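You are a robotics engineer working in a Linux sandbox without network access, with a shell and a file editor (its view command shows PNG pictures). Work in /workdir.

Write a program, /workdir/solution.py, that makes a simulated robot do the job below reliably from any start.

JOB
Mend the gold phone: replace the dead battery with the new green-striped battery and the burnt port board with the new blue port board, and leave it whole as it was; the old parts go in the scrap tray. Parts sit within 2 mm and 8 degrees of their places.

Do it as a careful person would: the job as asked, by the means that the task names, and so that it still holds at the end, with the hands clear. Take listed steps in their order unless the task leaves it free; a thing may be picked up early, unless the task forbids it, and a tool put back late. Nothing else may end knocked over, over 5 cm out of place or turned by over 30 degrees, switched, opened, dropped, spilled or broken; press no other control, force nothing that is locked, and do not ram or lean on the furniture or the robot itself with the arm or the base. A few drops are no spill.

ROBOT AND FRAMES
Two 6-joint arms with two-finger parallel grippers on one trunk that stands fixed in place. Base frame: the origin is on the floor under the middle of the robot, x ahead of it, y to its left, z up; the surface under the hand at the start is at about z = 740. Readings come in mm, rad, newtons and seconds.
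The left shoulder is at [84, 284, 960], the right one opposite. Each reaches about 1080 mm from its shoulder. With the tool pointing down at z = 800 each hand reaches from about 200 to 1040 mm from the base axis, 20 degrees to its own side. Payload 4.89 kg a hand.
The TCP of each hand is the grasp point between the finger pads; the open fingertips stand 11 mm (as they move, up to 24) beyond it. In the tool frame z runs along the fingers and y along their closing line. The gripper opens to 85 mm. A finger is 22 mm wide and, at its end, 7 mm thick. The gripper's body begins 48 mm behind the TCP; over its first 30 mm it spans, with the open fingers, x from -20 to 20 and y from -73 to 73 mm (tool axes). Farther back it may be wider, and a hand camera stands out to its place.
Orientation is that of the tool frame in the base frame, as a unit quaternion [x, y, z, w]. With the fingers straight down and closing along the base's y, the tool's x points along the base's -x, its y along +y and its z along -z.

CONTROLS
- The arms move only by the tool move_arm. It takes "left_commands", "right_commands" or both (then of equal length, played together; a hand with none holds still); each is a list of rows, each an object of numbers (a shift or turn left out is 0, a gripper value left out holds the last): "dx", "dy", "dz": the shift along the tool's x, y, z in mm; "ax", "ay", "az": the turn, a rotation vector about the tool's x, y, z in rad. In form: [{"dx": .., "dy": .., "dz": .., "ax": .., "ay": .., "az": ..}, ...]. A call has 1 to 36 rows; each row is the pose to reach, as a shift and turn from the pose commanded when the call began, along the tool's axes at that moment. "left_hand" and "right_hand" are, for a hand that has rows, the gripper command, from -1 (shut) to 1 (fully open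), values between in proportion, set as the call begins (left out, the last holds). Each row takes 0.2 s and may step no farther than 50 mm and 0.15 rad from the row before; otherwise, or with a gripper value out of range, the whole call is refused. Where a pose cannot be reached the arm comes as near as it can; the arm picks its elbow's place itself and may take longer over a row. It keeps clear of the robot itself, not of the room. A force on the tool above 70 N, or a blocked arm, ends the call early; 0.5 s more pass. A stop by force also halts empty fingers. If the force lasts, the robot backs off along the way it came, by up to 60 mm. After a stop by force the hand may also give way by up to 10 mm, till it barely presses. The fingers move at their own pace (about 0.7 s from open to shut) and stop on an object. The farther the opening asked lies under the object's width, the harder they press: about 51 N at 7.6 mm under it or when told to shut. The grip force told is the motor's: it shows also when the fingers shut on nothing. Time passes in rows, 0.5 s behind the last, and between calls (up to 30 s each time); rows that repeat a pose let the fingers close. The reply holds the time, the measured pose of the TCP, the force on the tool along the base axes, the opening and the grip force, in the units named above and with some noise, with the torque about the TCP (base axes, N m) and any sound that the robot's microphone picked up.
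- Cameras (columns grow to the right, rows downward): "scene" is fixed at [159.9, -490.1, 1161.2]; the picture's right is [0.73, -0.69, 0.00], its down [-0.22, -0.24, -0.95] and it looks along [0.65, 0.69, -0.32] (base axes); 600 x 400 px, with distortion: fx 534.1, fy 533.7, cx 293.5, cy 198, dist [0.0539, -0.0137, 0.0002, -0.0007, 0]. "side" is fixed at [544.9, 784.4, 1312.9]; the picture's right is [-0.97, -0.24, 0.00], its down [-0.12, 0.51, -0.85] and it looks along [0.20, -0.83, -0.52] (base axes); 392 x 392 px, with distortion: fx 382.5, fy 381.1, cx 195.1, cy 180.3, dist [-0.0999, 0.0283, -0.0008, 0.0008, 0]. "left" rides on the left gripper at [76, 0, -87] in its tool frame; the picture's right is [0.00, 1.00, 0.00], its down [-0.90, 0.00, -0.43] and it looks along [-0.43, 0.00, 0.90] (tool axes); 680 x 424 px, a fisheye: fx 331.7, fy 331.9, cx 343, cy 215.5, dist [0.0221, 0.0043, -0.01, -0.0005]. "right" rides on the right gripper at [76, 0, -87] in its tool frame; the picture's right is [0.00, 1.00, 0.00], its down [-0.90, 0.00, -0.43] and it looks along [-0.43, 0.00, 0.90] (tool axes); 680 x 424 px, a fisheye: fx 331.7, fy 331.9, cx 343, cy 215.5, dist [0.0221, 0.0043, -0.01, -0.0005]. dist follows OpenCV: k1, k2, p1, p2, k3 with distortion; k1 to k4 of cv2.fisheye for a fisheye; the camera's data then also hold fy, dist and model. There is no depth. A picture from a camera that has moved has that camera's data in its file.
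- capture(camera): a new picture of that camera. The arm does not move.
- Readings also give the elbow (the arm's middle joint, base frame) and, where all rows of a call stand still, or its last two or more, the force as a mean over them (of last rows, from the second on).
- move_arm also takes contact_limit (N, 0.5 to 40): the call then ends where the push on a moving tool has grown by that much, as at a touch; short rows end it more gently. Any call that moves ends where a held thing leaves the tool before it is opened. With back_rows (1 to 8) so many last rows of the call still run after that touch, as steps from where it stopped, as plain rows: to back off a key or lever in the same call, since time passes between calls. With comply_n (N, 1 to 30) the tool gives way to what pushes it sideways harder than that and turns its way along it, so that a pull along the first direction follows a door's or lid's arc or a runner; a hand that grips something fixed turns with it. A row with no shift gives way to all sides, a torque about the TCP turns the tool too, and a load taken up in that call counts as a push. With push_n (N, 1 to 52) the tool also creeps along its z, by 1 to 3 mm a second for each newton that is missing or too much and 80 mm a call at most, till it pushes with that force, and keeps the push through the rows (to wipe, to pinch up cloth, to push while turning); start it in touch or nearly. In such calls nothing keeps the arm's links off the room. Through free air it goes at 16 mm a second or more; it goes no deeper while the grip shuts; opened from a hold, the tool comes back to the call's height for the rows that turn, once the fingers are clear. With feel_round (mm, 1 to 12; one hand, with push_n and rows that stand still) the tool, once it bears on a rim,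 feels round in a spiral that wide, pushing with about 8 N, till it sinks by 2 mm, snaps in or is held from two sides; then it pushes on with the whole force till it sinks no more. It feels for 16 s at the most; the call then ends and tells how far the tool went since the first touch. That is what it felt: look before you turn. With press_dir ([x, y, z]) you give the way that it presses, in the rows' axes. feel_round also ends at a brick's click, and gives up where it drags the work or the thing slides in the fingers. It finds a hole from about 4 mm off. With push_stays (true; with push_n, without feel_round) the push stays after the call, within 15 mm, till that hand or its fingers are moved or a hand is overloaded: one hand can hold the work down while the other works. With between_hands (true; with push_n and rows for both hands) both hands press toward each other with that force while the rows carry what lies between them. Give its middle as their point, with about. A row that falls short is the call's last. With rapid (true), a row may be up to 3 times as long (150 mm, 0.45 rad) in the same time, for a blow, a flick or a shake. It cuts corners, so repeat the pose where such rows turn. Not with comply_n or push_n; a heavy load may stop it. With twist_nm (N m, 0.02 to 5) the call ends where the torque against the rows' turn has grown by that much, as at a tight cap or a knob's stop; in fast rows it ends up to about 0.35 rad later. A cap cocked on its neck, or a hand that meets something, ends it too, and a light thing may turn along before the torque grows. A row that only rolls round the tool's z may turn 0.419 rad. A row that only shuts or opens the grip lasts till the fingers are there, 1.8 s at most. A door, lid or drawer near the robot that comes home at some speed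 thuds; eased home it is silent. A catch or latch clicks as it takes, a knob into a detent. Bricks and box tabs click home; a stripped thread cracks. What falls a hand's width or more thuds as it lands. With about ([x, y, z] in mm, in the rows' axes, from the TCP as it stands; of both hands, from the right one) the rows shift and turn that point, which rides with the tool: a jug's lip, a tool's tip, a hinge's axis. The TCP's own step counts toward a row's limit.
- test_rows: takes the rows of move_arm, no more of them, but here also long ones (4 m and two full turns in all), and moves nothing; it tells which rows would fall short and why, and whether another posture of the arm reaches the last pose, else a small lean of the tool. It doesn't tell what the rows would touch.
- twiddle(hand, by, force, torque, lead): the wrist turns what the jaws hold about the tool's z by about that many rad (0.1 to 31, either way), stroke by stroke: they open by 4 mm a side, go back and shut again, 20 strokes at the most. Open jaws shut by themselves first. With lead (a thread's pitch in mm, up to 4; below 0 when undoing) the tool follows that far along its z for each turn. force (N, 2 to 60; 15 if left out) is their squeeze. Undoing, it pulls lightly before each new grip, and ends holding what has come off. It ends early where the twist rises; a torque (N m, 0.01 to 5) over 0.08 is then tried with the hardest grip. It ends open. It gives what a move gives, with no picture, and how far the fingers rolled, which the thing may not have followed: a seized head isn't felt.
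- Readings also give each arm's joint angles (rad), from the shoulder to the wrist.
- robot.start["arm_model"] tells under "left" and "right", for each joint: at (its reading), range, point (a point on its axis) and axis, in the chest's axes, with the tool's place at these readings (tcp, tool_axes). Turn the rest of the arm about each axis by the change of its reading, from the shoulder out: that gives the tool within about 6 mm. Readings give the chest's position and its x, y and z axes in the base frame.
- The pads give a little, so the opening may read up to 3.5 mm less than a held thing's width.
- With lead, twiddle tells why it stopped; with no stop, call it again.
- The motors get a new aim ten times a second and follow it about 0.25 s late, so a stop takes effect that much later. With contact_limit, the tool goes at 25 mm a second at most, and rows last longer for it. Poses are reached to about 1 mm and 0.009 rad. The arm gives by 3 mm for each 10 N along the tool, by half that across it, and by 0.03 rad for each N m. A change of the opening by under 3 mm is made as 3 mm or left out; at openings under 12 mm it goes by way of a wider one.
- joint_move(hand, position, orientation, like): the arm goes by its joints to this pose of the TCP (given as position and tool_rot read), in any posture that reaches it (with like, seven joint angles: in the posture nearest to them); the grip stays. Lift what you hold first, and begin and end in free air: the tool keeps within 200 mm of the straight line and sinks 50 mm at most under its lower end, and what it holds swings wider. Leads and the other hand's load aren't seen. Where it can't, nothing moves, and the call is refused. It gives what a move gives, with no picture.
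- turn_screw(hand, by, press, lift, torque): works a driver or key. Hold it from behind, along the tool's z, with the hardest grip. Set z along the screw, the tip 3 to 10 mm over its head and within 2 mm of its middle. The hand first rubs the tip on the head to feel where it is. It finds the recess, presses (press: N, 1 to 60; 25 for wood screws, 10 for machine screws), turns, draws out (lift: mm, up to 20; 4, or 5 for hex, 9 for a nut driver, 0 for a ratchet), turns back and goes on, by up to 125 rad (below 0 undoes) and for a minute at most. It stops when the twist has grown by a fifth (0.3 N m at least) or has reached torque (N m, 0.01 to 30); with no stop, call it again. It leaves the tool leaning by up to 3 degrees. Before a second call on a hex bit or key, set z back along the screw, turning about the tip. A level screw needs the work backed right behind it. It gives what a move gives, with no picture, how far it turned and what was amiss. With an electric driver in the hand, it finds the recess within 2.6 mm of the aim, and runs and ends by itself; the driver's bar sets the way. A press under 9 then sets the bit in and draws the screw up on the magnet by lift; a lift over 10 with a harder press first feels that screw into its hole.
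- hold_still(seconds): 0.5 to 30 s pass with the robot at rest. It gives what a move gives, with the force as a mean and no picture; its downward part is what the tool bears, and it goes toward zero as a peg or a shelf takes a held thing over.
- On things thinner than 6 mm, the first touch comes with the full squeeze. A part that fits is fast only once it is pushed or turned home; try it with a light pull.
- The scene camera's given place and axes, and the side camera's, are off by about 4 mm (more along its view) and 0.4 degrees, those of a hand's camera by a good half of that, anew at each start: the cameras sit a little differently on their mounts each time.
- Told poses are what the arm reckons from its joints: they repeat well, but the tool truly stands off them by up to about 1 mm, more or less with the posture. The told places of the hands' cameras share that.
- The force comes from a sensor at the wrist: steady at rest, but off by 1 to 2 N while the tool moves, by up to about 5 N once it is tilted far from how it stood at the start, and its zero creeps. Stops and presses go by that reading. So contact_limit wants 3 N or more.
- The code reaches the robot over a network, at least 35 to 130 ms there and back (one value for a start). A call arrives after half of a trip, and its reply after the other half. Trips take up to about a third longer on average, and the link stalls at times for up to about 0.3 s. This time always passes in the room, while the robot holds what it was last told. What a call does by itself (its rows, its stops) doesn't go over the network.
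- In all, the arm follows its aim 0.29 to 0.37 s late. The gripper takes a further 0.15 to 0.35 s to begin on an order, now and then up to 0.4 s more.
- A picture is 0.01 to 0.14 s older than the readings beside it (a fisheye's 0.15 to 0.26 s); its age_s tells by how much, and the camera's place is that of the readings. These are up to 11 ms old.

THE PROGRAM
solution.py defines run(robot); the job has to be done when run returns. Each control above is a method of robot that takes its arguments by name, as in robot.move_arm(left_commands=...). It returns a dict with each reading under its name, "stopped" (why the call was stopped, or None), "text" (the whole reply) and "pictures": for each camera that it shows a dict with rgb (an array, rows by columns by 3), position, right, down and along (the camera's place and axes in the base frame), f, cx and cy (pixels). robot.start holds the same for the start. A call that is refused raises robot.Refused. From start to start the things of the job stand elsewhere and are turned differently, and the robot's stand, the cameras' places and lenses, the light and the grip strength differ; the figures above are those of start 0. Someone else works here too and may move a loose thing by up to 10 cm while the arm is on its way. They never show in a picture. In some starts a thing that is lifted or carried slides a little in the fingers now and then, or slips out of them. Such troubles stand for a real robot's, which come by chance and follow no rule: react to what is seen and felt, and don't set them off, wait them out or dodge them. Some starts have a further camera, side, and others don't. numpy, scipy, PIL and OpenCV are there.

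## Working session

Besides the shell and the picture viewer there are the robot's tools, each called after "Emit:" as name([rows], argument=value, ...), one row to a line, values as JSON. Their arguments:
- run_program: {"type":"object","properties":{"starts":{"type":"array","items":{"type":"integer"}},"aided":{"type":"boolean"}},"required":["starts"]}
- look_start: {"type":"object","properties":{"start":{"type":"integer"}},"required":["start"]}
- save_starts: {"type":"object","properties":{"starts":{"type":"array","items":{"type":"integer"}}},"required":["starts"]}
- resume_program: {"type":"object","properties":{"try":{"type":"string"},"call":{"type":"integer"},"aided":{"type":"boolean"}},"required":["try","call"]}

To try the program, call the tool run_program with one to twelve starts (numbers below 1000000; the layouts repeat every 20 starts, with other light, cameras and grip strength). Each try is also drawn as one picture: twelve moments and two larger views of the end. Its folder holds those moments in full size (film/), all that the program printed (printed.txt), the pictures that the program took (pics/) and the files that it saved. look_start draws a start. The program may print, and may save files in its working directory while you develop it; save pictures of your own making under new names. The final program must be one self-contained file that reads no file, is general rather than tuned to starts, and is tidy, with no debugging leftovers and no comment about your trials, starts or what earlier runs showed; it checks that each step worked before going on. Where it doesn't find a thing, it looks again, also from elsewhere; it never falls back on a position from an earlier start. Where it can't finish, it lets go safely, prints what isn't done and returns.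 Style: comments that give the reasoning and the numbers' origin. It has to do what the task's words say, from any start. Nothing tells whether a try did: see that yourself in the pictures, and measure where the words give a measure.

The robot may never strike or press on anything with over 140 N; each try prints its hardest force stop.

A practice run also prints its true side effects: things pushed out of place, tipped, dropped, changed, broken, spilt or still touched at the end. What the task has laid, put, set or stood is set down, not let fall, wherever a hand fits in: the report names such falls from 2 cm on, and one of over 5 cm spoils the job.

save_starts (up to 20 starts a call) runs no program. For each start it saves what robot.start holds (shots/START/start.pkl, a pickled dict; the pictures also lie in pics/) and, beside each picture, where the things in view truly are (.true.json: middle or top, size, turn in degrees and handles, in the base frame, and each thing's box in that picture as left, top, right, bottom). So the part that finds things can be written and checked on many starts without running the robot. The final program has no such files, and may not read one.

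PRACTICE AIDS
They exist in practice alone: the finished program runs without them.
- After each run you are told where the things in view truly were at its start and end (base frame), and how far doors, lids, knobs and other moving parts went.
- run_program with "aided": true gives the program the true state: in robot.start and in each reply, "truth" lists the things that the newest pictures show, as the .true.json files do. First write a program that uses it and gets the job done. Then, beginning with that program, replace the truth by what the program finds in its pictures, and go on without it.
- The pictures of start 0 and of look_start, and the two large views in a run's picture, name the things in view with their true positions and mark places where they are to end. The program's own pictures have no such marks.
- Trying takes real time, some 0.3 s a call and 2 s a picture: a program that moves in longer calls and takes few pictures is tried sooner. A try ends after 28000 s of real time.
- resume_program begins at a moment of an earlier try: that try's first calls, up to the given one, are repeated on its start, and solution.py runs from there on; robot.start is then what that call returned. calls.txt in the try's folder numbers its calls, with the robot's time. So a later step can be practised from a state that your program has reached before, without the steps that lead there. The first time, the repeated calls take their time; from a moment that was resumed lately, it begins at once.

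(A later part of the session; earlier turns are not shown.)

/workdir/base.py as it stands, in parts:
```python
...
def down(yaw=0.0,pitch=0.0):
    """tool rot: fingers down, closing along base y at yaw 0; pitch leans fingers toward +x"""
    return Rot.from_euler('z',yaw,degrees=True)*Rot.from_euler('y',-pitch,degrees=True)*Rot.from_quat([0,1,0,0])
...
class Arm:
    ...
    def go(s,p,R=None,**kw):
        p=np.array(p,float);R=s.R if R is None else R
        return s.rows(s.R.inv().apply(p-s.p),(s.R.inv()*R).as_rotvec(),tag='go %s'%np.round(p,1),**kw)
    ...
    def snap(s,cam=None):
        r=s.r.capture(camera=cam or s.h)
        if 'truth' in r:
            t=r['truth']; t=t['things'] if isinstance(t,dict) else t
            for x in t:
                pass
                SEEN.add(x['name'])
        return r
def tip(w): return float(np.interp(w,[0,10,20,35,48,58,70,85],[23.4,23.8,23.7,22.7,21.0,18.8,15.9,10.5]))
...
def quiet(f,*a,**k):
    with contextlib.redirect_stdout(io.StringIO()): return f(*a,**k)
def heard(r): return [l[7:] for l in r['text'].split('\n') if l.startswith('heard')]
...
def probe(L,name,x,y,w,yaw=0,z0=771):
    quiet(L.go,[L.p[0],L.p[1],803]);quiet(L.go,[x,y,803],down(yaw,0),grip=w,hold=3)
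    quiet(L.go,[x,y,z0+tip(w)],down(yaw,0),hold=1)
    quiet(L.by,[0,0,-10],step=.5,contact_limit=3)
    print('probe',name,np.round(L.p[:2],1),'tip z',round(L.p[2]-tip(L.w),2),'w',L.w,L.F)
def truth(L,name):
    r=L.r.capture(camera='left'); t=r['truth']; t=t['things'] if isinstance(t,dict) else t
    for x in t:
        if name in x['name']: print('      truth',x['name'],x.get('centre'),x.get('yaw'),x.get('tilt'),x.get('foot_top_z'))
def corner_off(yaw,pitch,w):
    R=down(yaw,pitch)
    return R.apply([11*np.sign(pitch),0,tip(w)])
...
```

```bash
cd /workdir && cat runs/017_start0/printed.txt | cut -c1-200
```

```text
l go [690. 147. 810.] -> [689.8, 146.3, 809.6] F [-0.3, -0.1, 0.2] T [0.01, -0.04, -0.01] w 85.2 0.1 stop False t 408.4
FAIL yaw -90 pitch -6 corner [684.  141.4 764. ] w 13.9 -> 1 : 8.8 gf 50.3 d [0.2 0.  0.4] F [0.8 0.  1. ] []
FAIL yaw -90 pitch -6 corner [685.  142.2 764.3] w 13.7 -> 1 : 8.8 gf 50.7 d [0.  0.  0.3] F [-0.9 -0.3  0.6] []
FAIL yaw -90 pitch -6 corner [684.  141.5 764.2] w 13.7 -> 1 : 8.8 gf 50.3 d [0.4 0.  0.3] F [1.7 0.3 1. ] []
FAIL yaw -90 pitch -6 corner [684.  140.8 764.1] w 13.7 -> 1 : 8.8 gf 50.4 d [0.2 0.  0.2] F [0.8 0.6 0.8] []
FAIL yaw -90 pitch -6 corner [685.  141.7 764.2] w 13.7 -> 1 : 8.8 gf 51.1 d [0.  0.  0.1] F [-0.7  0.2  0.5] []
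      truth burnt port board [690.0, 147.0, 766.0] -90.0 0 [763.0, 768.0]
FAIL yaw -90 pitch -12 corner [684.6 141.7 764.2] w 13.7 -> 1 : 8.8 gf 51.2 d [-0.1  0.   0.1] F [-0.7  0.1  0.4] []
FAIL yaw -90 pitch -12 corner [684.3 141.2 764.2] w 13.7 -> 1 : 8.8 gf 50.5 d [ 0.3 -0.1  0.3] F [0.5 0.1 0.8] []
FAIL yaw -90 pitch -12 corner [684.7 141.4 764.2] w 13.7 -> 1 : 8.8 gf 50.8 d [ 0.  -0.1  0.2] F [-1.3 -0.3  0.2] []
FAIL yaw -90 pitch -12 corner [684.7 141.3 764.1] w 13.7 -> 1 : 8.8 gf 50.7 d [0.1 0.  0.2] F [-0.4  0.2  0.1] []
FAIL yaw -90 pitch -12 corner [683.9 141.7 764. ] w 13.7 -> 1 : 8.8 gf 50.7 d [0.3 0.1 0.3] F [1.4 0.4 0. ] []
      truth burnt port board [690.0, 147.0, 766.0] -90.0 0 [763.0, 768.0]
FAIL yaw -90 pitch -20 corner [684.1 142.6 763.9] w 13.7 -> 1 : 8.8 gf 50.8 d [0.2 0.  0.3] F [ 0.3 -0.1 -0.5] []
FAIL yaw -90 pitch -20 corner [685.3 142.  764. ] w 13.7 -> 1 : 8.8 gf 51.4 d [-0.9  0.8  0.1] F [-0.8 -0.1 -0.8] []
FAIL yaw -90 pitch -20 corner [684.8 142.7 764.1] w 13.7 -> 1 : 8.8 gf 50.5 d [0.  0.  0.1] F [-1.   0.  -0.3] []
FAIL yaw -90 pitch -20 corner [684.2 143.3 764. ] w 13.7 -> 1 : 8.8 gf 50.8 d [0.2 0.  0.3] F [-0.1  0.1 -0.5] []
FAIL yaw -90 pitch -20 corner [684.2 143.3 763.9] w 13.7 -> 1 : 8.8 gf 50.8 d [0.1 0.  0.2] F [-0.4  0.1 -1.2] []
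      truth burnt port board [690.0, 147.0, 766.0] -90.0 0 [763.0, 768.0]
l go [690. 147. 810.] -> [689.4, 146.6, 809.9] F [-0.3, 0.2, 0.0] T [-0.04, -0.04, 0.0] w 13.7 0.0 stop False t 598.6
OK   yaw 0 pitch -15 corner [689.2 147.3 764.3] w 13.7 -> 1 : 8.8 gf 50.6 d [ 0.1 -0.4  0.4] F [ 0.1 -2.2  1.4] []
OK   yaw 0 pitch -15 corner [689.1 147.2 764.6] w 13.7 -> 1 : 8.8 gf 50.6 d [ 0.  -0.1  0.3] F [-0.2 -0.7  1.3] []
OK   yaw 0 pitch -15 corner [688.9 146.9 764. ] w 13.7 -> 1 : 8.8 gf 51.0 d [ 0.1 -0.1  0.4] F [ 0.3 -0.2  1.4] []
OK   yaw 0 pitch -15 corner [689.  147.  764.4] w 13.7 -> 1 : 8.8 gf 50.5 d [0.1 0.  0.4] F [0.  0.1 1.3] []
      truth burnt port board [690.0, 147.0, 766.0] -90.0 0 [763.0, 768.0]
OK   yaw 0 pitch -25 corner [689.1 147.4 764.5] w 13.7 -> 1 : 8.8 gf 50.7 d [ 0.  -0.2  0.1] F [-0.4 -1.3  0.8] []
OK   yaw 0 pitch -25 corner [688.9 147.4 764.6] w 13.7 -> 1 : 8.8 gf 50.8 d [ 0.  -0.3  0.1] F [ 0.3 -0.3  0.1] []
OK   yaw 0 pitch -25 corner [687.5 147.1 764.5] w 13.7 -> 1 : 8.8 gf 51.3 d [ 0.1 -0.2  0.4] F [ 0.3 -0.9  1.7] []
OK   yaw 0 pitch -25 corner [688.4 147.5 764.5] w 13.7 -> 1 : 8.8 gf 22.3 d [ 0.  -0.5  0.1] F [ 0.2 -2.2  0.4] []
      truth burnt port board [690.0, 147.0, 766.0] -90.0 0 [763.0, 768.0]
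FAIL yaw 0 pitch 25 corner [682.5 146.5 764.1] w 13.9 -> 1 : 8.8 gf 50.9 d [-0.1  0.   1.2] F [-1.8 -0.1  3.2] []
OK   yaw 0 pitch 25 corner [682.2 146.1 765. ] w 14.4 -> 1 : 8.8 gf 50.8 d [-0.1  0.   0.2] F [-1.6  0.5  1.3] []
FAIL yaw 0 pitch 25 corner [682.4 147.2 764.1] w 14.4 -> 1 : 8.8 gf 50.5 d [-0.5 -0.6  1.3] F [-2.2 -0.3  3.9] []
OK   yaw 0 pitch 25 corner [682.4 147.1 764.6] w 14.4 -> 1 : 8.8 gf 50.7 d [-0.5  0.   0.5] F [-0.6 -1.3  1.6] []
      truth burnt port board [690.0, 147.0, 766.0] -90.0 0 [763.0, 768.0]
OK   yaw 0 pitch 0 corner [684.6 145.9 765.4] w 13.7 -> 1 : 8.8 gf 21.2 d [0.3 0.4 0.3] F [-3.9  1.4 13.5] []
OK   yaw 0 pitch 0 corner [684.8 147.9 765.3] w 13.7 -> 1 : 8.8 gf 50.7 d [ 0.4 -0.9  0.2] F [-4.2  1.  13.7] []
OK   yaw 0 pitch 0 corner [683.8 146.5 765.3] w 14.4 -> 1 : 8.8 gf 16.7 d [ 0.4 -0.4  0.1] F [-2.9  0.5 14. ] []
OK   yaw 0 pitch 0 corner [684.3 146.5 765.2] w 14.4 -> 1 : 8.8 gf 15.7 d [ 0.2 -0.1  0.2] F [-3.8  1.1 13.8] []
OK   yaw 0 pitch 0 corner [684.1 146.5 765.3] w 13.9 -> 1 : 8.8 gf 51.0 d [ 0.2 -0.3  0.2] F [-4.4  1.2 13.6] []
      truth burnt port board [690.0, 147.0, 766.0] -90.0 0 [763.0, 768.0]
```

```bash
cd /workdir && cat >> base.py <<'EOF'
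def press(L,p0,fmax=45,st=1.5):
    for i in range(30):
        r=quiet(L.by,[0,0,-st]);print('   press',np.round(L.p-p0,1),L.F,L.w,heard(r))
        if heard(r) or L.F[2]>fmax: break
    return r
def up(L,p0,h=3):
    fm=0;hs=[]
    for i in range(30):
        r=quiet(L.by,[0,0,1.5]);fm=min(fm,L.F[2]);hs+=heard(r)
        if L.p[2]>p0[2]+h: break
    print('   pull',fm,hs,np.round(L.p-p0,1),L.w)
def seat(L,p0,R0,o=(0,0)):
    quiet(L.go,p0+[o[0],o[1],6],R0);quiet(L.go,p0+[o[0],o[1],3],R0,step=1)
    r=quiet(L.by,[0,0,-5],step=.5,contact_limit=3);print('   seat',np.round(L.p-p0,1),L.F,L.w,heard(r))
EOF
cat > main.py <<'EOF'
def run(robot):
    L=Arm(robot,'left')
    L.go([700,147,830],down(0,0),grip=85)
    probe(L,'ribbon near plug top',684,162,3,0,773)
    probe(L,'ribbon strip top',733,160,3,0,773)
    probe(L,'motor top',688,133,3,0,773)
    probe(L,'battery top',735,135,3,0,773)
    L.go([733,160,815],down(-90,0),grip=85)
    for pitch,y in ((-20,156.5),(-12,156),(20,161.5),(-30,158)):
        for k in range(3):
            R=down(-90,pitch);o=corner_off(-90,pitch,81)
            quiet(L.go,np.array([733,y,778])-o,R,grip=85,hold=1)
            quiet(L.go,np.array([733,y,768])-o,R,hold=1)
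            quiet(L.go,np.array([733,y,764.7])-o,R,hold=1,step=1)
            p=L.p.copy();r=quiet(L.grip,76,hold=3);p0=L.p.copy()
            print('ribbon',pitch,np.round(p+o,1),L.w,L.last['left_gripper_force'],np.round(L.p-p,1),L.F,heard(r))
            up(L,p0)
            if L.w>80:
                if k==0: L.snap()
                seat(L,p0,R);press(L,p0,30)
            quiet(L.grip,85);quiet(L.by,[0,0,15]);truth(L,'ribbon')
EOF
cat base.py main.py > solution.py
```

```text
(no output)
```

Emit:
resume_program(try="009_start0", call=212, aided=true)

```text
start 0: the program ran to its end; ended at 654 s after 304 calls; force stops 0; side effects: none; picture: runs/018_start0/film.png
truly, at the start (base frame, mm): green-striped battery middle [670.0, 27.0, 755.0], turned -100.0 degrees; blue port board middle [650.0, -64.0, 755.0], turned -100.0 degrees; phone mid frame middle [739.0, 147.0, 765.0], turned -90.0 degrees; gold back shell middle [739.0, 147.0, 767.0], turned -90.0 degrees; scrap top [825.0, -62.0, 744.0], turned -112.0 degrees; rubber press pad middle [677.0, -382.0, 757.0], turned -90.0 degrees; ribbed rest middle [759.0, 347.0, 745.0], turned -90.0 degrees; new display middle [572.0, -382.0, 753.0], turned 180.0 degrees; display rest middle [622.0, -382.0, 746.0], turned -90.0 degrees; spares rest middle [658.0, -19.0, 746.0], turned -100.0 degrees; yellow sim card middle [681.0, 575.0, 753.0], turned -90.0 degrees; coin motor middle [754.0, 567.0, 755.0], turned -90.0 degrees; scrap tray middle [825.0, -62.0, 752.0], turned -112.0 degrees; white torch module middle [754.0, 619.0, 755.0], turned -90.0 degrees; steel board shield middle [831.0, 575.0, 755.0], turned -90.0 degrees; ringer speaker middle [681.0, 647.0, 755.0], turned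 -90.0 degrees
truly, at the end (base frame, mm): green-striped battery middle [670.0, 27.0, 755.0], turned -100.0 degrees; blue port board middle [650.0, -64.0, 755.0], turned -100.0 degrees; steel buzzer motor middle [691.0, 135.0, 766.0], turned -91.0 degrees; phone mid frame middle [739.0, 147.0, 765.0], turned -90.0 degrees; orange ribbon bridge middle [733.0, 159.0, 768.0], turned -90.0 degrees; steel retainer middle [593.0, 300.0, 742.0], turned -91.0 degrees; black board guard middle [819.0, 330.0, 753.0], turned -90.0 degrees; loudspeaker unit middle [680.0, 330.0, 753.0], turned -90.0 degrees; gold back shell middle [759.0, 420.0, 754.0], turned -90.0 degrees; dead battery middle [737.0, 147.0, 765.0], turned -90.0 degrees; burnt port board middle [690.0, 147.0, 766.0], turned -91.0 degrees; scrap top [825.0, -62.0, 744.0], turned -112.0 degrees; ribbed rest middle [759.0, 347.0, 745.0], turned -90.0 degrees; spares rest middle [658.0, -19.0, 746.0], turned -100.0 degrees; scrap tray middle [825.0, -62.0, 752.0], turned -112.0 degrees; leaflet middle [1032.0, 147.0, 873.0], turned -90.0 degrees
[-7.7  1.  31.8] 80.8 []
      truth orange ribbon bridge [733.0, 159.0, 768.0] -90.0 0 [766.0, 770.0]
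ribbon -30 [732.5 158.2 765.9] 80.8 19.7 [ 0.7 -0.7 -0.2] [-3.8 -1.2 -1.4] []
   pull -2.3 [] [-0.1  0.   3.8] 80.8
   seat [-0.3  0.1  0.2] [-2.4 -0.9 -1.5] 80.8 []
   press [-0.1  0.2  0.1] [-4.  -1.6  0.1] 80.8 []
   press [0.1 0.1 0. ] [-5.3 -1.1  4.7] 80.8 []
   press [ 0.2  0.  -0.1] [-6.2 -0.3  6.9] 80.8 []
   press [ 0.1 -0.1 -1. ] [-5.5 -1.7  9. ] 80.8 []
   press [ 0.3 -0.3 -1.2] [-7.3  0.  11.6] 80.8 []
   press [ 0.2 -0.2 -1.3] [-6.1 -1.  13.5] 80.8 []
   press [ 0.2 -0.3 -1.5] [-7.1 -0.4 17.9] 80.8 []
   press [ 0.1  0.  -1.8] [-7.8  0.  20.4] 80.8 []
   press [ 0.1 -0.1 -1.9] [-8.4  0.4 22.8] 80.8 []
   press [ 0.1 -0.1 -2. ] [-9.3  1.6 25.8] 80.8 []
   press [ 0.1 -0.2 -2. ] [-9.6  1.8 27.5] 80.8 []
   press [ 0.2 -0.4 -2.1] [-11.9   2.1  34.3] 80.8 []
      truth orange ribbon bridge [733.0, 159.0, 768.0] -89.0 0 [766.0, 770.0]
ribbon -30 [732.9 157.6 764.7] 80.8 19.7 [-0.3 -0.3  0.3] [-2.1 -0.2 -2. ] []
   pull -2.6 [] [0.4 0.  4. ] 80.8
   seat [ 0.3 -0.3 -0.2] [-1.9 -0.2 -0.8] 80.8 []
   press [ 0.4 -0.4 -0.2] [-2.2  0.4  0.9] 80.8 []
   press [ 0.4 -0.5 -0.3] [-3.3  1.2  5.4] 80.8 []
   press [ 0.5 -0.5 -0.4] [-4.1  1.9  7.9] 80.8 []
   press [ 0.6 -0.6 -0.6] [-5.2  2.5 12. ] 80.8 []
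   press [ 0.6 -0.4 -0.9] [-5.7  2.8 14.3] 80.8 []
   press [ 0.7 -0.5 -1. ] [-6.5  3.7 17. ] 80.8 []
   press [ 0.7 -0.6 -1.1] [-7.4  4.2 20.7] 80.8 []
   press [ 0.7 -0.7 -1.2] [-8.1  4.5 23.3] 80.8 []
   press [ 0.7 -0.8 -1.3] [-10.2   5.3  28.6] 80.8 []
   press [ 0.6 -1.1 -1.3] [-8.1  3.7 28.9] 80.8 []
   press [ 0.6 -1.2 -1.3] [-9.5  5.1 34.4] 80.8 []
      truth orange ribbon bridge [733.0, 159.0, 768.0] -89.0 0 [766.0, 770.0]
ribbon -30 [732.6 157.5 764.6] 80.8 19.7 [0.  0.  0.3] [-1.3  0.1 -1.5] []
   pull -2.0 [] [0.1 0.2 4.5] 80.8
   seat [0.2 0.1 0.2] [-1.8 -0.3 -0.7] 80.8 []
   press [0.2 0.1 0.2] [-2.1  0.3  1.1] 80.8 []
   press [0.3 0.  0.1] [-3.   0.9  5.5] 80.8 []
   press [0.4 0.  0. ] [-4.   1.5  7.9] 80.8 []
   press [ 0.3  0.  -0.2] [-2.8  0.5 11.6] 80.8 []
   press [ 0.1 -0.1 -0.6] [-5.   2.4 14.3] 80.8 []
   press [ 0.  -0.1 -0.7] [-4.8  0.8 18.6] 80.8 []
   press [-0.1 -0.2 -0.8] [-4.5  1.6 18.8] 80.8 []
   press [ 0.1 -0.2 -1. ] [-7.1  1.  23.2] 80.8 []
   press [ 0.2 -0.2 -1. ] [-9.5  0.8 27.2] 80.8 []
   press [ 0.3 -0.3 -1.1] [-9.8  0.9 33.1] 80.8 []
      truth orange ribbon bridge [733.0, 159.0, 768.0] -90.0 0 [766.0, 770.0]
```

```bash
cd /workdir && cat runs/018_start0/printed.txt | cut -c1-200
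```

```text
l go [700. 147. 830.] -> [700.6, 146.9, 829.8] F [-0.2, 0.4, -0.6] T [-0.05, -0.04, 0.0] w 84.8 0.1 stop False t 287.6
probe ribbon near plug top [684.4 161.7] tip z 768.34 w 4.0 [0.2 0.2 1.3]
probe ribbon strip top [733.1 160.1] tip z 768.44 w 4.0 [-0.5  0.2  0.3]
probe motor top [687.3 133.2] tip z 768.2 w 0.0 [-0.5 -0.2  0.8]
probe battery top [734.9 134.7] tip z 767.58 w 2.9 [-0.4  0.   1.1]
l go [733. 160. 815.] -> [733.3, 160.0, 814.4] F [-0.5, -0.4, -0.5] T [0.05, -0.09, 0.01] w 84.8 0.0 stop False t 320.9
ribbon -20 [733.  156.  764.5] 80.8 19.9 [-0.2 -0.2  0.1] [-4.3  1.4 -0.3] []
   pull -8.6 ['pop'] [ 0.6 -0.1  5.2] 80.8
   seat [-0.1 -0.5  1.3] [-1.5  0.1  0. ] 80.8 []
   press [ 0.  -0.5  1.2] [-1.8  0.6  3.5] 80.8 []
   press [ 0.1 -0.5  1.2] [-2.3  1.   6. ] 80.8 []
   press [ 0.2 -0.5  1.1] [-3.2  1.7  8.2] 80.8 []
   press [ 0.2 -0.3  0.5] [-3.9  1.9 10.8] 80.8 []
   press [ 0.2 -0.4  0.3] [-4.3  2.  12. ] 80.8 []
   press [ 0.3 -0.4  0. ] [-5.4  2.7 16.5] 80.8 []
   press [ 0.3 -0.6 -0.4] [-6.1  3.6 18.5] 80.8 []
   press [ 0.3 -0.6 -0.5] [-4.5  1.5 21.1] 80.8 []
   press [ 0.3 -0.6 -0.6] [-7.9  4.1 25.8] 80.8 []
   press [ 0.3 -0.7 -0.7] [-6.   2.4 27.4] 80.8 []
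   press [ 0.3 -0.7 -0.8] [-6.4  3.1 28.3] 80.8 []
   press [ 0.3 -0.7 -0.8] [-6.7  3.7 32.5] 80.8 []
      truth orange ribbon bridge [733.0, 159.0, 768.0] -91.0 0 [766.0, 770.0]
ribbon -20 [733.4 156.8 764.4] 80.8 19.9 [-0.4 -0.2  0.3] [-1.1 -0.3 -0.7] []
   pull -1.7 [] [0.  0.1 4.1] 80.8
   seat [ 0.   0.2 -0.1] [-1.9 -0.5 -0.7] 80.8 []
   press [ 0.1  0.1 -0.2] [-2.4  0.1  3. ] 80.8 []
   press [ 0.1  0.  -0.2] [-2.9  0.3  5.3] 80.8 []
   press [ 0.1 -0.1 -0.3] [-3.6  0.9  7.3] 80.8 []
   press [ 0.2 -0.2 -0.4] [-4.7  1.5 11.7] 80.8 []
   press [ 0.1 -0.2 -0.4] [-3.4  0.  13.7] 80.8 []
   press [ 0.4 -0.2 -0.6] [-7.7  0.5 18.6] 80.8 []
   press [ 0.3 -0.3 -0.6] [-5.6  0.9 19.5] 80.8 []
   press [ 0.2 -0.2 -0.7] [-6.5  1.1 24. ] 80.8 []
   press [ 0.3 -0.2 -0.8] [-9.1 -0.1 29.5] 80.8 []
   press [ 0.3 -0.3 -0.8] [-7.8  2.2 29.5] 80.8 []
   press [ 0.4 -0.3 -0.9] [-10.2   1.5  31.8] 80.8 []
      truth orange ribbon bridge [733.0, 159.0, 768.0] -90.0 0 [766.0, 770.0]
ribbon -20 [733.1 156.7 765. ] 80.8 19.9 [ 0.  -0.2  0. ] [-1.1 -0.4  1.9] []
   pull -1.1 [] [0.  0.5 3.8] 80.8
   seat [-0.5 -0.1  0.1] [-1.2 -0.5 -0.6] 80.8 []
   press [-0.3 -0.1  0. ] [-2.4  0.4  3.5] 80.8 []
   press [-0.2 -0.1 -0.1] [-3.   0.6  5.5] 80.8 []
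   press [-0.1 -0.1 -0.1] [-3.6  1.1  7.6] 80.8 []
   press [-0.1 -0.1 -0.3] [-4.7  1.5 11.6] 80.8 []
   press [ 0.2 -0.2 -0.6] [-5.1  1.8 14.1] 80.8 []
   press [ 0.2 -0.3 -0.7] [-6.   2.2 16.8] 80.8 []
   press [ 0.3 -0.3 -0.8] [-6.8  3.1 21.1] 80.8 []
   press [ 0.4 -0.3 -0.9] [-7.3  3.3 22. ] 80.8 []
   press [ 0.4 -0.4 -1. ] [-8.   3.6 24.7] 80.8 []
   press [ 0.4 -0.4 -1.1] [-10.2   4.5  30.4] 80.8 []
      truth orange ribbon bridge [733.0, 159.0, 768.0] -91.0 0 [766.0, 770.0]
ribbon -12 [733.5 155.9 764.8] 80.8 24.7 [-0.5 -0.1  0.2] [-1.7 -0.1  2.1] []
   pull -1.0 [] [ 0.  -0.1  3.2] 80.8
   seat [0.  0.2 0.1] [-0.8 -0.4  0.1] 80.8 []
   press [0.1 0.1 0. ] [-1.6 -0.1  4. ] 80.8 []
   press [0.1 0.  0. ] [-2.6  0.2  6.1] 80.8 []
   press [ 0.2 -0.2 -0.1] [-3.1  0.6  8.3] 80.8 []
   press [ 0.1 -0.1 -0.2] [-2.6 -0.1 12. ] 80.8 []
   press [ 0.2  0.  -0.4] [-3.1 -0.1 13.5] 80.8 []
   press [ 0.4 -0.1 -0.5] [-4.5  0.6 17.7] 80.8 []
   press [ 0.4 -0.2 -0.6] [-5.2  0.9 20.1] 80.8 []
   press [ 0.5 -0.2 -0.7] [-6.4  1.4 22.4] 80.8 []
   press [ 0.5 -0.2 -0.9] [-7.6  2.1 26.5] 80.8 []
   press [ 0.6 -0.3 -0.9] [-8.2  2.2 29.2] 80.8 []
   press [ 0.6 -0.3 -1. ] [-9.7  3.  33.3] 80.8 []
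      truth orange ribbon bridge [733.0, 159.0, 768.0] -90.0 0 [766.0, 770.0]
ribbon -12 [732.8 156.3 764.8] 80.8 19.8 [0.1 0.1 0.2] [-1.2  0.2 -0.4] []
   pull -0.6 [] [ 0.  -0.1  3.1] 80.8
   seat [ 0.1 -0.2  0.1] [-1.3  0.1  0.2] 80.8 []
   press [ 0.  -0.6  0. ] [-0.9  1.   3.7] 80.8 []
   press [ 0.1 -0.6 -0.1] [-2.8  0.9  6.2] 80.8 []
   press [ 0.3 -0.5 -0.1] [-3.5  1.2  8.6] 80.8 []
   press [ 0.5 -0.6 -0.3] [-4.7  1.6 12.9] 80.8 []
   press [ 0.5 -0.7 -0.4] [-4.2  3.7 14.9] 80.8 []
   press [ 0.6 -0.4 -0.9] [-6.9  3.  18.8] 80.8 []
   press [ 0.7 -0.4 -1. ] [-8.   3.2 21.6] 80.8 []
   press [ 0.7 -0.4 -1.1] [-6.4  1.4 23.3] 80.8 []
   press [ 0.7 -0.4 -1.2] [-8.   2.3 27.1] 80.8 []
   press [ 0.6 -0.4 -1.2] [-8.4  2.6 29.1] 80.8 []
   press [ 0.6 -0.4 -1.3] [-10.    3.6  33.7] 80.8 []
      truth orange ribbon bridge [733.0, 159.0, 768.0] -91.0 0 [766.0, 770.0]
ribbon -12 [733.2 156.3 765. ] 80.8 24.3 [-0.1 -0.1  0.3] [-1.4  0.1  2.5] []
   pull -0.6 [] [-0.1 -0.3  4.3] 80.8
   seat [-0.1  0.   0.3] [-0.5 -0.2  0.2] 80.8 []
   press [ 0.  -0.1  0.3] [-0.5  0.   2.6] 80.8 []
   press [ 0.1 -0.2  0.2] [-1.7  0.7  6.6] 80.8 []
   press [ 0.1 -0.3  0.1] [-2.5  1.1  9. ] 80.8 []
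   press [ 0.2 -0.5 -0.2] [-3.7  1.6 12.4] 80.8 []
   press [ 0.5 -0.4 -0.8] [-3.9 -1.2 14.2] 80.8 []
   press [ 0.5 -0.5 -1. ] [-4.8  2.2 17.1] 80.8 []
   press [ 0.5 -0.5 -1.1] [-3.6  0.8 19.1] 80.8 []
   press [ 0.5 -0.5 -1.2] [-6.6 -0.3 24. ] 80.8 []
   press [ 0.5 -0.5 -1.3] [-5.1  1.3 25.2] 80.8 []
   press [ 0.4 -0.4 -1.5] [-8.4  0.7 29.9] 80.8 []
   press [ 0.4 -0.4 -1.6] [-7.1  2.5 31.5] 80.8 []
      truth orange ribbon bridge [733.0, 159.0, 768.0] -90.0 0 [766.0, 770.0]
ribbon 20 [733.1 161.5 764.7] 80.8 24.5 [-0.2  0.3  0.7] [0.2 0.3 2.7] []
   pull 0 [] [0.1 0.  4.1] 80.8
   seat [ 0.2 -0.3 -0.1] [0.3 0.4 3.1] 80.8 []
   press [ 0.2 -0.4 -0.2] [-0.6  0.2  6.7] 80.8 []
   press [ 0.3 -0.3 -0.3] [-1.2  0.5  8.9] 80.8 []
   press [ 0.3 -0.3 -0.3] [-1.5  0.3 11.1] 80.8 []
   press [ 0.4 -0.3 -0.4] [-3.1  0.3 15.3] 80.8 []
   press [ 0.5 -0.2 -0.4] [-3.5  0.4 17.6] 80.8 []
   press [ 0.6 -0.2 -0.5] [-5.   0.6 21.6] 80.8 []
   press [ 0.6 -0.1 -0.6] [-3.2 -1.4 23.5] 80.8 []
   press [ 0.6  0.  -0.8] [-4.2 -1.  27.7] 80.8 []
   press [ 0.6  0.1 -0.9] [-6.9  0.5 30.4] 80.8 []
      truth orange ribbon bridge [733.0, 159.0, 768.0] -90.0 0 [766.0, 770.0]
ribbon 20 [733.6 161.3 764.7] 80.8 20.1 [-0.3  0.2  0.5] [-0.3  0.6  2.6] []
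   pull 0 [] [0.  0.  4.2] 80.8
   seat [0.  0.  0.1] [0.3 0.4 2.6] 80.8 []
   press [ 0.1 -0.1  0. ] [-0.3  0.2  6.3] 80.8 []
   press [0.2 0.  0. ] [-1.   0.3  8.6] 80.8 []
   press [ 0.2  0.  -0.1] [-1.6  0.6 10.8] 80.8 []
   press [ 0.3  0.  -0.2] [-2.7  0.4 15. ] 80.8 []
   press [ 0.4  0.  -0.2] [-3.6  0.4 17.2] 80.8 []
   press [ 0.4  0.1 -0.3] [-4.6  0.4 21.6] 80.8 []
   press [ 0.5  0.1 -0.4] [-5.3  0.4 23.8] 80.8 []
   press [ 0.5  0.1 -0.4] [-6.1  0.4 25.8] 80.8 []
   press [ 0.6  0.  -0.9] [-7.2  0.3 30.2] 80.8 []
      truth orange ribbon bridge [733.0, 159.0, 768.0] -90.0 0 [766.0, 770.0]
ribbon 20 [733.1 161.7 764.4] 80.8 19.8 [ 0.2 -0.1  0.6] [0.  0.2 4.3] []
   pull 0 [] [-0.2  0.1  3.1] 80.8
   seat [ 0.  -0.1  2.1] [-1.6  2.2  2.1] 80.8 []
   press [-0.1  0.   1.3] [-0.4  1.1  2.2] 80.8 []
   press [-0.2  0.  -0.1] [0.  0.7 4.6] 80.8 []
   press [-0.2  0.  -0.1] [-0.7  0.7  6.6] 80.8 []
   press [-0.1  0.1 -0.2] [-1.4  0.7 10.7] 80.8 []
   press [ 0.   0.1 -0.2] [-2.3  0.8 13.1] 80.8 []
   press [ 0.1  0.1 -0.3] [-3.3  0.7 17. ] 80.8 []
   press [ 0.1  0.2 -0.4] [-4.2  0.8 19.4] 80.8 []
   press [ 0.2  0.2 -0.5] [-5.   0.8 21.6] 80.8 []
   press [ 0.2  0.2 -0.6] [-5.9  0.6 26.3] 80.8 []
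   press [ 0.4  0.1 -0.5] [-6.4  0.8 28.2] 80.8 []
   press [ 0.5  0.1 -0.6] [-7.7  1.  31.8] 80.8 []
      truth orange ribbon bridge [733.0, 159.0, 768.0] -90.0 0 [766.0, 770.0]
ribbon -30 [732.5 158.2 765.9] 80.8 19.7 [ 0.7 -0.7 -0.2] [-3.8 -1.2 -1.4] []
   pull -2.3 [] [-0.1  0.   3.8] 80.8
   seat [-0.3  0.1  0.2] [-2.4 -0.9 -1.5] 80.8 []
   press [-0.1  0.2  0.1] [-4.  -1.6  0.1] 80.8 []
   press [0.1 0.1 0. ] [-5.3 -1.1  4.7] 80.8 []
   press [ 0.2  0.  -0.1] [-6.2 -0.3  6.9] 80.8 []
   press [ 0.1 -0.1 -1. ] [-5.5 -1.7  9. ] 80.8 []
   press [ 0.3 -0.3 -1.2] [-7.3  0.  11.6] 80.8 []
   press [ 0.2 -0.2 -1.3] [-6.1 -1.  13.5] 80.8 []
   press [ 0.2 -0.3 -1.5] [-7.1 -0.4 17.9] 80.8 []
   press [ 0.1  0.  -1.8] [-7.8  0.  20.4] 80.8 []
   press [ 0.1 -0.1 -1.9] [-8.4  0.4 22.8] 80.8 []
   press [ 0.1 -0.1 -2. ] [-9.3  1.6 25.8] 80.8 []
   press [ 0.1 -0.2 -2. ] [-9.6  1.8 27.5] 80.8 []
   press [ 0.2 -0.4 -2.1] [-11.9   2.1  34.3] 80.8 []
      truth orange ribbon bridge [733.0, 159.0, 768.0] -89.0 0 [766.0, 770.0]
ribbon -30 [732.9 157.6 764.7] 80.8 19.7 [-0.3 -0.3  0.3] [-2.1 -0.2 -2. ] []
   pull -2.6 [] [0.4 0.  4. ] 80.8
   seat [ 0.3 -0.3 -0.2] [-1.9 -0.2 -0.8] 80.8 []
   press [ 0.4 -0.4 -0.2] [-2.2  0.4  0.9] 80.8 []
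   press [ 0.4 -0.5 -0.3] [-3.3  1.2  5.4] 80.8 []
   press [ 0.5 -0.5 -0.4] [-4.1  1.9  7.9] 80.8 []
   press [ 0.6 -0.6 -0.6] [-5.2  2.5 12. ] 80.8 []
   press [ 0.6 -0.4 -0.9] [-5.7  2.8 14.3] 80.8 []
   press [ 0.7 -0.5 -1. ] [-6.5  3.7 17. ] 80.8 []
   press [ 0.7 -0.6 -1.1] [-7.4  4.2 20.7] 80.8 []
   press [ 0.7 -0.7 -1.2] [-8.1  4.5 23.3] 80.8 []
   press [ 0.7 -0.8 -1.3] [-10.2   5.3  28.6] 80.8 []
   press [ 0.6 -1.1 -1.3] [-8.1  3.7 28.9] 80.8 []
   press [ 0.6 -1.2 -1.3] [-9.5  5.1 34.4] 80.8 []
      truth orange ribbon bridge [733.0, 159.0, 768.0] -89.0 0 [766.0, 770.0]
ribbon -30 [732.6 157.5 764.6] 80.8 19.7 [0.  0.  0.3] [-1.3  0.1 -1.5] []
   pull -2.0 [] [0.1 0.2 4.5] 80.8
   seat [0.2 0.1 0.2] [-1.8 -0.3 -0.7] 80.8 []
   press [0.2 0.1 0.2] [-2.1  0.3  1.1] 80.8 []
   press [0.3 0.  0.1] [-3.   0.9  5.5] 80.8 []
   press [0.4 0.  0. ] [-4.   1.5  7.9] 80.8 []
   press [ 0.3  0.  -0.2] [-2.8  0.5 11.6] 80.8 []
   press [ 0.1 -0.1 -0.6] [-5.   2.4 14.3] 80.8 []
   press [ 0.  -0.1 -0.7] [-4.8  0.8 18.6] 80.8 []
   press [-0.1 -0.2 -0.8] [-4.5  1.6 18.8] 80.8 []
   press [ 0.1 -0.2 -1. ] [-7.1  1.  23.2] 80.8 []
   press [ 0.2 -0.2 -1. ] [-9.5  0.8 27.2] 80.8 []
   press [ 0.3 -0.3 -1.1] [-9.8  0.9 33.1] 80.8 []
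      truth orange ribbon bridge [733.0, 159.0, 768.0] -90.0 0 [766.0, 770.0]
```

```bash
cd /workdir && cat >> base.py <<'EOF'
def press(L,p0,fmax=45,st=2):
    o=[]
    for i in range(40):
        r=quiet(L.by,[0,0,-st]);o.append('%.1f/%.0f'%((L.p-p0)[2],L.F[2]))
        if heard(r) or L.F[2]>fmax: break
    print('   press',' '.join(o),np.round(L.p-p0,1),L.F,heard(r))
    return r
def poke(L,x,y,yaw,w,z0=773,fmax=50):
    quiet(L.go,[L.p[0],L.p[1],805]);quiet(L.go,[x,y,805],down(yaw,0),grip=w,hold=3)
    quiet(L.go,[x,y,z0+tip(w)],down(yaw,0),hold=1)
    quiet(L.by,[0,0,-10],step=.5,contact_limit=3);print('poke',x,y,w,'tip',round(L.p[2]-tip(w),2))
    p0=L.p.copy();press(L,p0,fmax)
    for i in range(30):
        quiet(L.by,[0,0,3])
        if L.p[2]>p0[2]+2: break
    quiet(L.by,[0,0,-6],step=.5,contact_limit=3);print('   after tip',round(L.p[2]-tip(w),2))
    quiet(L.by,[0,0,10])
def take(L,x,y,z,yaw,pitch,w,op,sq):
    R=down(yaw,pitch);o=corner_off(yaw,pitch,w)
    quiet(L.go,[L.p[0],L.p[1],810]);quiet(L.go,np.array([x,y,785])-o,R,grip=min(85,w+op),hold=2)
    quiet(L.go,np.array([x,y,z+3])-o,R,hold=1)
    quiet(L.go,np.array([x,y,z])-o,R,hold=1,step=1)
    p=L.p.copy();r=quiet(L.grip,w-sq,hold=3);p0=L.p.copy()
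    print('take',np.round(p+o,1),L.w,L.last['left_gripper_force'],np.round(L.p-p,1),L.F,heard(r))
    return p0,R
EOF
cat > main.py <<'EOF'
def run(robot):
    L=Arm(robot,'left')
    quiet(L.go,[733,160,815],down(-90,0),grip=85)
    for w in (0,62,0,None,None):
        p0,R=take(L,733,156.5,764.7,-90,-15,81,5,9)
        up(L,p0);seat(L,p0,R)
        if w is None: press(L,p0)
        for i in range(30):
            if L.F[2]<3: break
            quiet(L.by,[0,0,L.F[2]/3])
        quiet(L.grip,85);quiet(L.by,[0,0,15])
        if w is not None: poke(L,733,159,-90,w)
        truth(L,'ribbon')
EOF
cat base.py main.py > solution.py
```

```text
(no output)
```

Emit:
resume_program(try="009_start0", call=212, aided=true)

```text
start 0: the program ran to its end; ended at 452 s after 130 calls; force stops 0; side effects: none; picture: runs/019_start0/film.png
truly, at the start (base frame, mm): green-striped battery middle [670.0, 27.0, 755.0], turned -100.0 degrees; blue port board middle [650.0, -64.0, 755.0], turned -100.0 degrees; phone mid frame middle [739.0, 147.0, 765.0], turned -90.0 degrees; gold back shell middle [739.0, 147.0, 767.0], turned -90.0 degrees; scrap top [825.0, -62.0, 744.0], turned -112.0 degrees; rubber press pad middle [677.0, -382.0, 757.0], turned -90.0 degrees; ribbed rest middle [759.0, 347.0, 745.0], turned -90.0 degrees; new display middle [572.0, -382.0, 753.0], turned 180.0 degrees; display rest middle [622.0, -382.0, 746.0], turned -90.0 degrees; spares rest middle [658.0, -19.0, 746.0], turned -100.0 degrees; yellow sim card middle [681.0, 575.0, 753.0], turned -90.0 degrees; coin motor middle [754.0, 567.0, 755.0], turned -90.0 degrees; scrap tray middle [825.0, -62.0, 752.0], turned -112.0 degrees; white torch module middle [754.0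, 619.0, 755.0], turned -90.0 degrees; steel board shield middle [831.0, 575.0, 755.0], turned -90.0 degrees; ringer speaker middle [681.0, 647.0, 755.0], turned -90.0 degrees
truly, at the end (base frame, mm): green-striped battery middle [670.0, 27.0, 755.0], turned -100.0 degrees; blue port board middle [650.0, -64.0, 755.0], turned -100.0 degrees; steel buzzer motor middle [691.0, 135.0, 766.0], turned -90.0 degrees; phone mid frame middle [739.0, 147.0, 765.0], turned -90.0 degrees; orange ribbon bridge middle [733.0, 159.0, 767.0], turned -91.0 degrees; steel retainer middle [593.0, 300.0, 742.0], turned -91.0 degrees; black board guard middle [819.0, 330.0, 753.0], turned -90.0 degrees; loudspeaker unit middle [680.0, 330.0, 753.0], turned -90.0 degrees; gold back shell middle [759.0, 420.0, 754.0], turned -90.0 degrees; dead battery middle [737.0, 147.0, 765.0], turned -90.0 degrees; burnt port board middle [690.0, 147.0, 766.0], turned -90.0 degrees; scrap top [825.0, -62.0, 744.0], turned -112.0 degrees; ribbed rest middle [759.0, 347.0, 745.0], turned -90.0 degrees; spares rest middle [658.0, -19.0, 746.0], turned -100.0 degrees; scrap tray middle [825.0, -62.0, 752.0], turned -112.0 degrees; leaflet middle [1032.0, 147.0, 873.0], turned -90.0 degrees
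take [733.2 156.5 764.4] 80.8 50.6 [-0.8 -0.2  0.5] [-3.6 -2.3  0.9] []
   pull -7.4 ['pop'] [0.4 0.3 5.1] 80.8
   seat [ 0.  -0.5  1. ] [-0.6 -0.4 -0.6] 80.8 []
poke 733 159 0 tip 769.7
   press -0.2/4 -0.3/8 -0.7/12 -1.8/14 [ 0.5  0.2 -1.8] [-5.5  1.4 14.2] ['snap']
   after tip 768.4
      truth orange ribbon bridge [733.0, 159.0, 767.0] -90.0 0 [765.0, 769.0]
take [733.3 157.3 765. ] 80.8 50.1 [-0.6  0.   0.2] [-3.8  1.4 -0.5] []
   pull -11.2 ['pop'] [ 0.8 -0.8  5.8] 80.8
   seat [0.  0.1 1.2] [-1.2 -0.5 -0.2] 80.8 []
poke 733 159 62 tip 769.57
   press -0.1/4 -0.4/8 -0.8/11 [ 0.3  0.  -0.8] [-1.8 -1.1 10.6] ['snap']
   after tip 768.37
      truth orange ribbon bridge [733.0, 159.0, 767.0] -90.0 0 [765.0, 769.0]
take [733.4 156.4 765.2] 80.8 50.0 [-0.8  0.   0.1] [-3.5 -1.8  1.5] []
   pull -11.4 ['pop'] [0.8 0.7 7.3] 80.8
   seat [ 0.1 -0.4  1.3] [-0.8 -0.3  0. ] 80.8 []
poke 733 159 0 tip 769.7
   press -0.2/5 -0.3/9 -0.5/13 -1.5/15 [ 0.1  0.  -1.5] [-6.2  1.3 14.8] ['snap']
   after tip 768.3
      truth orange ribbon bridge [733.0, 159.0, 767.0] -91.0 0 [765.0, 769.0]
take [732.6 156.1 764.7] 80.8 49.9 [ 0.  -0.1  0.4] [-0.8 -0.2 -0.1] []
   pull -12.2 ['pop'] [0.4 1.  5.8] 80.8
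   seat [ 0.2 -0.1  1.3] [-1.  -0.2  0.2] 80.8 []
   press 1.2/4 1.1/7 1.0/12 -0.2/14 [-0.2  0.2 -0.2] [-5.   1.4 14.3] ['snap']
      truth orange ribbon bridge [733.0, 159.0, 767.0] -91.0 0 [765.0, 769.0]
take [733.5 156.8 764.5] 80.8 50.2 [-1.  -0.3  0.4] [-3.1 -2.3 -0.4] []
   pull -11.1 ['pop'] [0.6 0.6 6.7] 80.8
   seat [ 0.2 -0.4  1.2] [-1.   0.1  0.3] 80.8 []
   press 1.1/4 1.0/8 0.8/12 -0.1/15 [ 0.2  0.2 -0.1] [-5.   2.9 14.9] ['snap']
      truth orange ribbon bridge [733.0, 159.0, 767.0] -91.0 0 [765.0, 769.0]
```

```bash
cd /workdir && cat runs/019_start0/printed.txt | cut -c1-260
```

```text
take [733.2 156.5 764.4] 80.8 50.6 [-0.8 -0.2  0.5] [-3.6 -2.3  0.9] []
   pull -7.4 ['pop'] [0.4 0.3 5.1] 80.8
   seat [ 0.  -0.5  1. ] [-0.6 -0.4 -0.6] 80.8 []
poke 733 159 0 tip 769.7
   press -0.2/4 -0.3/8 -0.7/12 -1.8/14 [ 0.5  0.2 -1.8] [-5.5  1.4 14.2] ['snap']
   after tip 768.4
      truth orange ribbon bridge [733.0, 159.0, 767.0] -90.0 0 [765.0, 769.0]
take [733.3 157.3 765. ] 80.8 50.1 [-0.6  0.   0.2] [-3.8  1.4 -0.5] []
   pull -11.2 ['pop'] [ 0.8 -0.8  5.8] 80.8
   seat [0.  0.1 1.2] [-1.2 -0.5 -0.2] 80.8 []
poke 733 159 62 tip 769.57
   press -0.1/4 -0.4/8 -0.8/11 [ 0.3  0.  -0.8] [-1.8 -1.1 10.6] ['snap']
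   after tip 768.37
      truth orange ribbon bridge [733.0, 159.0, 767.0] -90.0 0 [765.0, 769.0]
take [733.4 156.4 765.2] 80.8 50.0 [-0.8  0.   0.1] [-3.5 -1.8  1.5] []
   pull -11.4 ['pop'] [0.8 0.7 7.3] 80.8
   seat [ 0.1 -0.4  1.3] [-0.8 -0.3  0. ] 80.8 []
poke 733 159 0 tip 769.7
   press -0.2/5 -0.3/9 -0.5/13 -1.5/15 [ 0.1  0.  -1.5] [-6.2  1.3 14.8] ['snap']
   after tip 768.3
      truth orange ribbon bridge [733.0, 159.0, 767.0] -91.0 0 [765.0, 769.0]
take [732.6 156.1 764.7] 80.8 49.9 [ 0.  -0.1  0.4] [-0.8 -0.2 -0.1] []
   pull -12.2 ['pop'] [0.4 1.  5.8] 80.8
   seat [ 0.2 -0.1  1.3] [-1.  -0.2  0.2] 80.8 []
   press 1.2/4 1.1/7 1.0/12 -0.2/14 [-0.2  0.2 -0.2] [-5.   1.4 14.3] ['snap']
      truth orange ribbon bridge [733.0, 159.0, 767.0] -91.0 0 [765.0, 769.0]
take [733.5 156.8 764.5] 80.8 50.2 [-1.  -0.3  0.4] [-3.1 -2.3 -0.4] []
   pull -11.1 ['pop'] [0.6 0.6 6.7] 80.8
   seat [ 0.2 -0.4  1.2] [-1.   0.1  0.3] 80.8 []
   press 1.1/4 1.0/8 0.8/12 -0.1/15 [ 0.2  0.2 -0.1] [-5.   2.9 14.9] ['snap']
      truth orange ribbon bridge [733.0, 159.0, 767.0] -91.0 0 [765.0, 769.0]
```

```bash
cd /workdir && cat >> base.py <<'EOF'
def relax(L):
    for i in range(30):
        if L.F[2]<3: break
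        quiet(L.by,[0,0,L.F[2]/2.5])
EOF
cat > main.py <<'EOF'
def run(robot):
    L=Arm(robot,'left')
    quiet(L.go,[L.p[0],L.p[1],830]);quiet(L.go,[733,160,830],down(0,0),grip=85)
    probe(L,'guard top',784,147,3,0,773)
    probe(L,'speaker top',690,147,3,0,773)
    for w in (None,0,None,30):
        p0,R=take(L,784,147,766,0,0,48,8,9)
        up(L,p0);seat(L,p0,R)
        if w is None: press(L,p0)
        relax(L)
        quiet(L.grip,56);quiet(L.by,[0,0,15])
        if w is not None: poke(L,784,147,0,w)
        truth(L,'guard')
    # shell
    quiet(L.go,[759,420,830],down(0,0),grip=70)
    p0,R=take(L,759,420,752.5,0,0,58,10,9)
    quiet(L.by,[0,0,50]);L.snap()
    p1=np.array([739,147,p0[2]+13])
    quiet(L.go,p1+[0,0,30],R)
    for o in ((0,0),(1,0),(2,0),(-1,0),(-2,0),(0,1),(0,2),(0,-1),(0,-2),(0,0)):
        quiet(L.go,p1+[o[0],o[1],10],R);quiet(L.go,p1+[o[0],o[1],6],R,step=1)
        r=quiet(L.by,[0,0,-8],step=.5,contact_limit=3);print('   seat',o,np.round(L.p-p1,1),L.F,L.w,heard(r))
    press(L,p1);relax(L);quiet(L.grip,70);quiet(L.by,[0,0,15]);truth(L,'shell')
    poke(L,739,147,0,0,778)
    truth(L,'shell')
EOF
cat base.py main.py > solution.py
```

```text
(no output)
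```

Emit:
resume_program(try="006_start0", call=91, aided=true)

```text
start 0: the program ran to its end; ended at 403 s after 220 calls; force stops 0; side effects: none; picture: runs/020_start0/film.png
truly, at the start (base frame, mm): green-striped battery middle [670.0, 27.0, 755.0], turned -100.0 degrees; blue port board middle [650.0, -64.0, 755.0], turned -100.0 degrees; phone mid frame middle [739.0, 147.0, 765.0], turned -90.0 degrees; gold back shell middle [739.0, 147.0, 767.0], turned -90.0 degrees; scrap top [825.0, -62.0, 744.0], turned -112.0 degrees; rubber press pad middle [677.0, -382.0, 757.0], turned -90.0 degrees; ribbed rest middle [759.0, 347.0, 745.0], turned -90.0 degrees; new display middle [572.0, -382.0, 753.0], turned 180.0 degrees; display rest middle [622.0, -382.0, 746.0], turned -90.0 degrees; spares rest middle [658.0, -19.0, 746.0], turned -100.0 degrees; yellow sim card middle [681.0, 575.0, 753.0], turned -90.0 degrees; coin motor middle [754.0, 567.0, 755.0], turned -90.0 degrees; scrap tray middle [825.0, -62.0, 752.0], turned -112.0 degrees; white torch module middle [754.0, 619.0, 755.0], turned -90.0 degrees; steel board shield middle [831.0, 575.0, 755.0], turned -90.0 degrees; ringer speaker middle [681.0, 647.0, 755.0], turned -90.0 degrees
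truly, at the end (base frame, mm): green-striped battery middle [670.0, 27.0, 755.0], turned -100.0 degrees; blue port board middle [650.0, -64.0, 755.0], turned -100.0 degrees; phone mid frame middle [739.0, 147.0, 765.0], turned -90.0 degrees; orange ribbon bridge middle [733.0, 159.0, 767.0], turned -90.0 degrees; steel retainer middle [770.0, 148.0, 767.0], turned -90.0 degrees; black board guard middle [784.0, 147.0, 767.0], turned -90.0 degrees; loudspeaker unit middle [690.0, 147.0, 767.0], turned -90.0 degrees; gold back shell middle [739.0, 147.0, 767.0], turned -90.0 degrees; dead battery middle [737.0, 147.0, 765.0], turned -90.0 degrees; burnt port board middle [690.0, 147.0, 766.0], turned -90.0 degrees; scrap top [825.0, -62.0, 744.0], turned -112.0 degrees; spares rest middle [658.0, -19.0, 746.0], turned -100.0 degrees; ribbed rest middle [759.0, 347.0, 745.0], turned -90.0 degrees; scrap tray middle [825.0, -62.0, 752.0], turned -112.0 degrees; leaflet middle [1032.0, 147.0, 873.0], turned -90.0 degrees; new display middle [572.0, -382.0, 753.0], turned 180.0 degrees
3.5 ['pop'] [0.8 0.9 9.1] 48.0
   seat [-0.2 -0.3  1.4] [0.2 0.  1. ] 48.0 []
   press 1.3/4 1.2/8 1.1/11 1.1/16 1.1/20 1.0/23 0.8/27 0.8/29 0.7/33 0.4/37 -3.1/35 [ 0.7 -0.5 -3.1] [-6.7  2.9 34.8] ['snap']
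      truth black board guard [784.0, 147.0, 767.0] -90.0 0 [765.0, 770.0]
take [784.4 147.4 766. ] 48.0 42.7 [ 0.  -0.5  0.3] [ 0.3 -2.6  0.1] []
   pull -17.5 ['pop'] [-1.1  1.1  6.5] 48.0
   seat [-0.4 -0.1  1.3] [ 0.3 -0.5  0.1] 48.0 []
poke 784 147 0 tip 771.2
   press -0.1/4 -0.1/8 -0.2/11 -0.3/15 -0.3/19 -0.4/23 -1.4/24 [ 0.1  0.  -1.4] [-5.6 -0.4 24.3] ['snap']
   after tip 770.3
      truth black board guard [784.0, 147.0, 767.0] -90.0 0 [765.0, 770.0]
take [784.  146.8 766.4] 48.0 42.4 [0.1 0.  0.1] [ 0.1 -0.8  0.6] []
   pull -16.5 ['pop'] [ 0.3 -0.6  7.7] 48.0
   seat [0.3 0.4 1.5] [-0.3 -0.5  0.9] 48.0 []
   press 1.4/4 1.3/8 1.3/12 1.2/16 1.2/20 1.0/23 0.2/24 -1.0/27 [ 0.6 -0.1 -1. ] [-5.2  0.5 27.1] ['snap']
      truth black board guard [784.0, 147.0, 767.0] -90.0 0 [765.0, 770.0]
take [784.1 146.9 766.6] 48.0 41.5 [0.  0.  0.1] [-0.2 -0.6  0.5] []
   pull -13.9 ['pop'] [ 0.6 -0.1  7.8] 48.0
   seat [0.  0.  1.2] [ 0.2 -0.3  0.7] 48.0 []
poke 784 147 30 tip 771.07
   press 0.0/4 -0.1/8 -0.2/12 -0.3/15 -0.4/19 -0.5/23 -0.7/25 -1.6/29 [ 0.4 -0.4 -1.6] [-5.6  0.  29.4] ['snap']
   after tip 770.07
      truth black board guard [784.0, 147.0, 767.0] -90.0 0 [765.0, 770.0]
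take [758.9 420.1 752.1] 58.0 50.6 [0.  0.  0.3] [-0.2 -0.4  0.1] []
   seat (0, 0) [ 0.  -0.1  1.6] [-0.6 -0.2  0.9] 58.0 []
   seat (1, 0) [ 0.3 -0.1  1.5] [-1.2 -0.8  0. ] 58.0 []
   seat (2, 0) [ 0.3 -0.5  2.3] [-0.5  0.   0.3] 58.0 []
   seat (-1, 0) [-0.6  0.   2.9] [ 0.5 -0.5  0. ] 58.0 []
   seat (-2, 0) [-2.7 -0.2  2.5] [-1.  -0.1  0.5] 58.0 []
   seat (0, 1) [0.  0.1 3.1] [-0.5 -1.2  0.2] 58.0 []
   seat (0, 2) [-0.3  2.6  1.9] [-0.5 -0.2  0.9] 58.0 []
   seat (0, -1) [-0.1 -0.6  3. ] [-0.1  0.3  0.1] 58.0 []
   seat (0, -2) [ 0.1 -0.9  2.7] [-2.   2.4  0.3] 58.0 []
   seat (0, 0) [-0.1 -0.1  1.3] [-0.2  0.   0.7] 58.0 []
   press 1.1/4 1.1/8 1.0/13 1.0/17 0.9/21 0.8/25 0.9/27 -0.3/30 [ 0.  -0.4 -0.3] [-10.1   3.1  29.7] ['snap']
      truth gold back shell [739.0, 147.0, 767.0] -90.0 0 [763.0, 772.0]
poke 739 147 0 tip 771.3
   press -0.2/5 -0.3/9 -0.4/13 -0.4/17 -0.5/22 -0.6/26 -0.6/28 -0.7/32 -0.7/36 -0.7/40 -0.8/44 -0.8/49 -0.8/53 [ 0.1  0.1 -0.8] [-14.7   4.6  52.6] []
   after tip 771.3
      truth gold back shell [739.0, 147.0, 767.0] -90.0 0 [763.0, 772.0]
```

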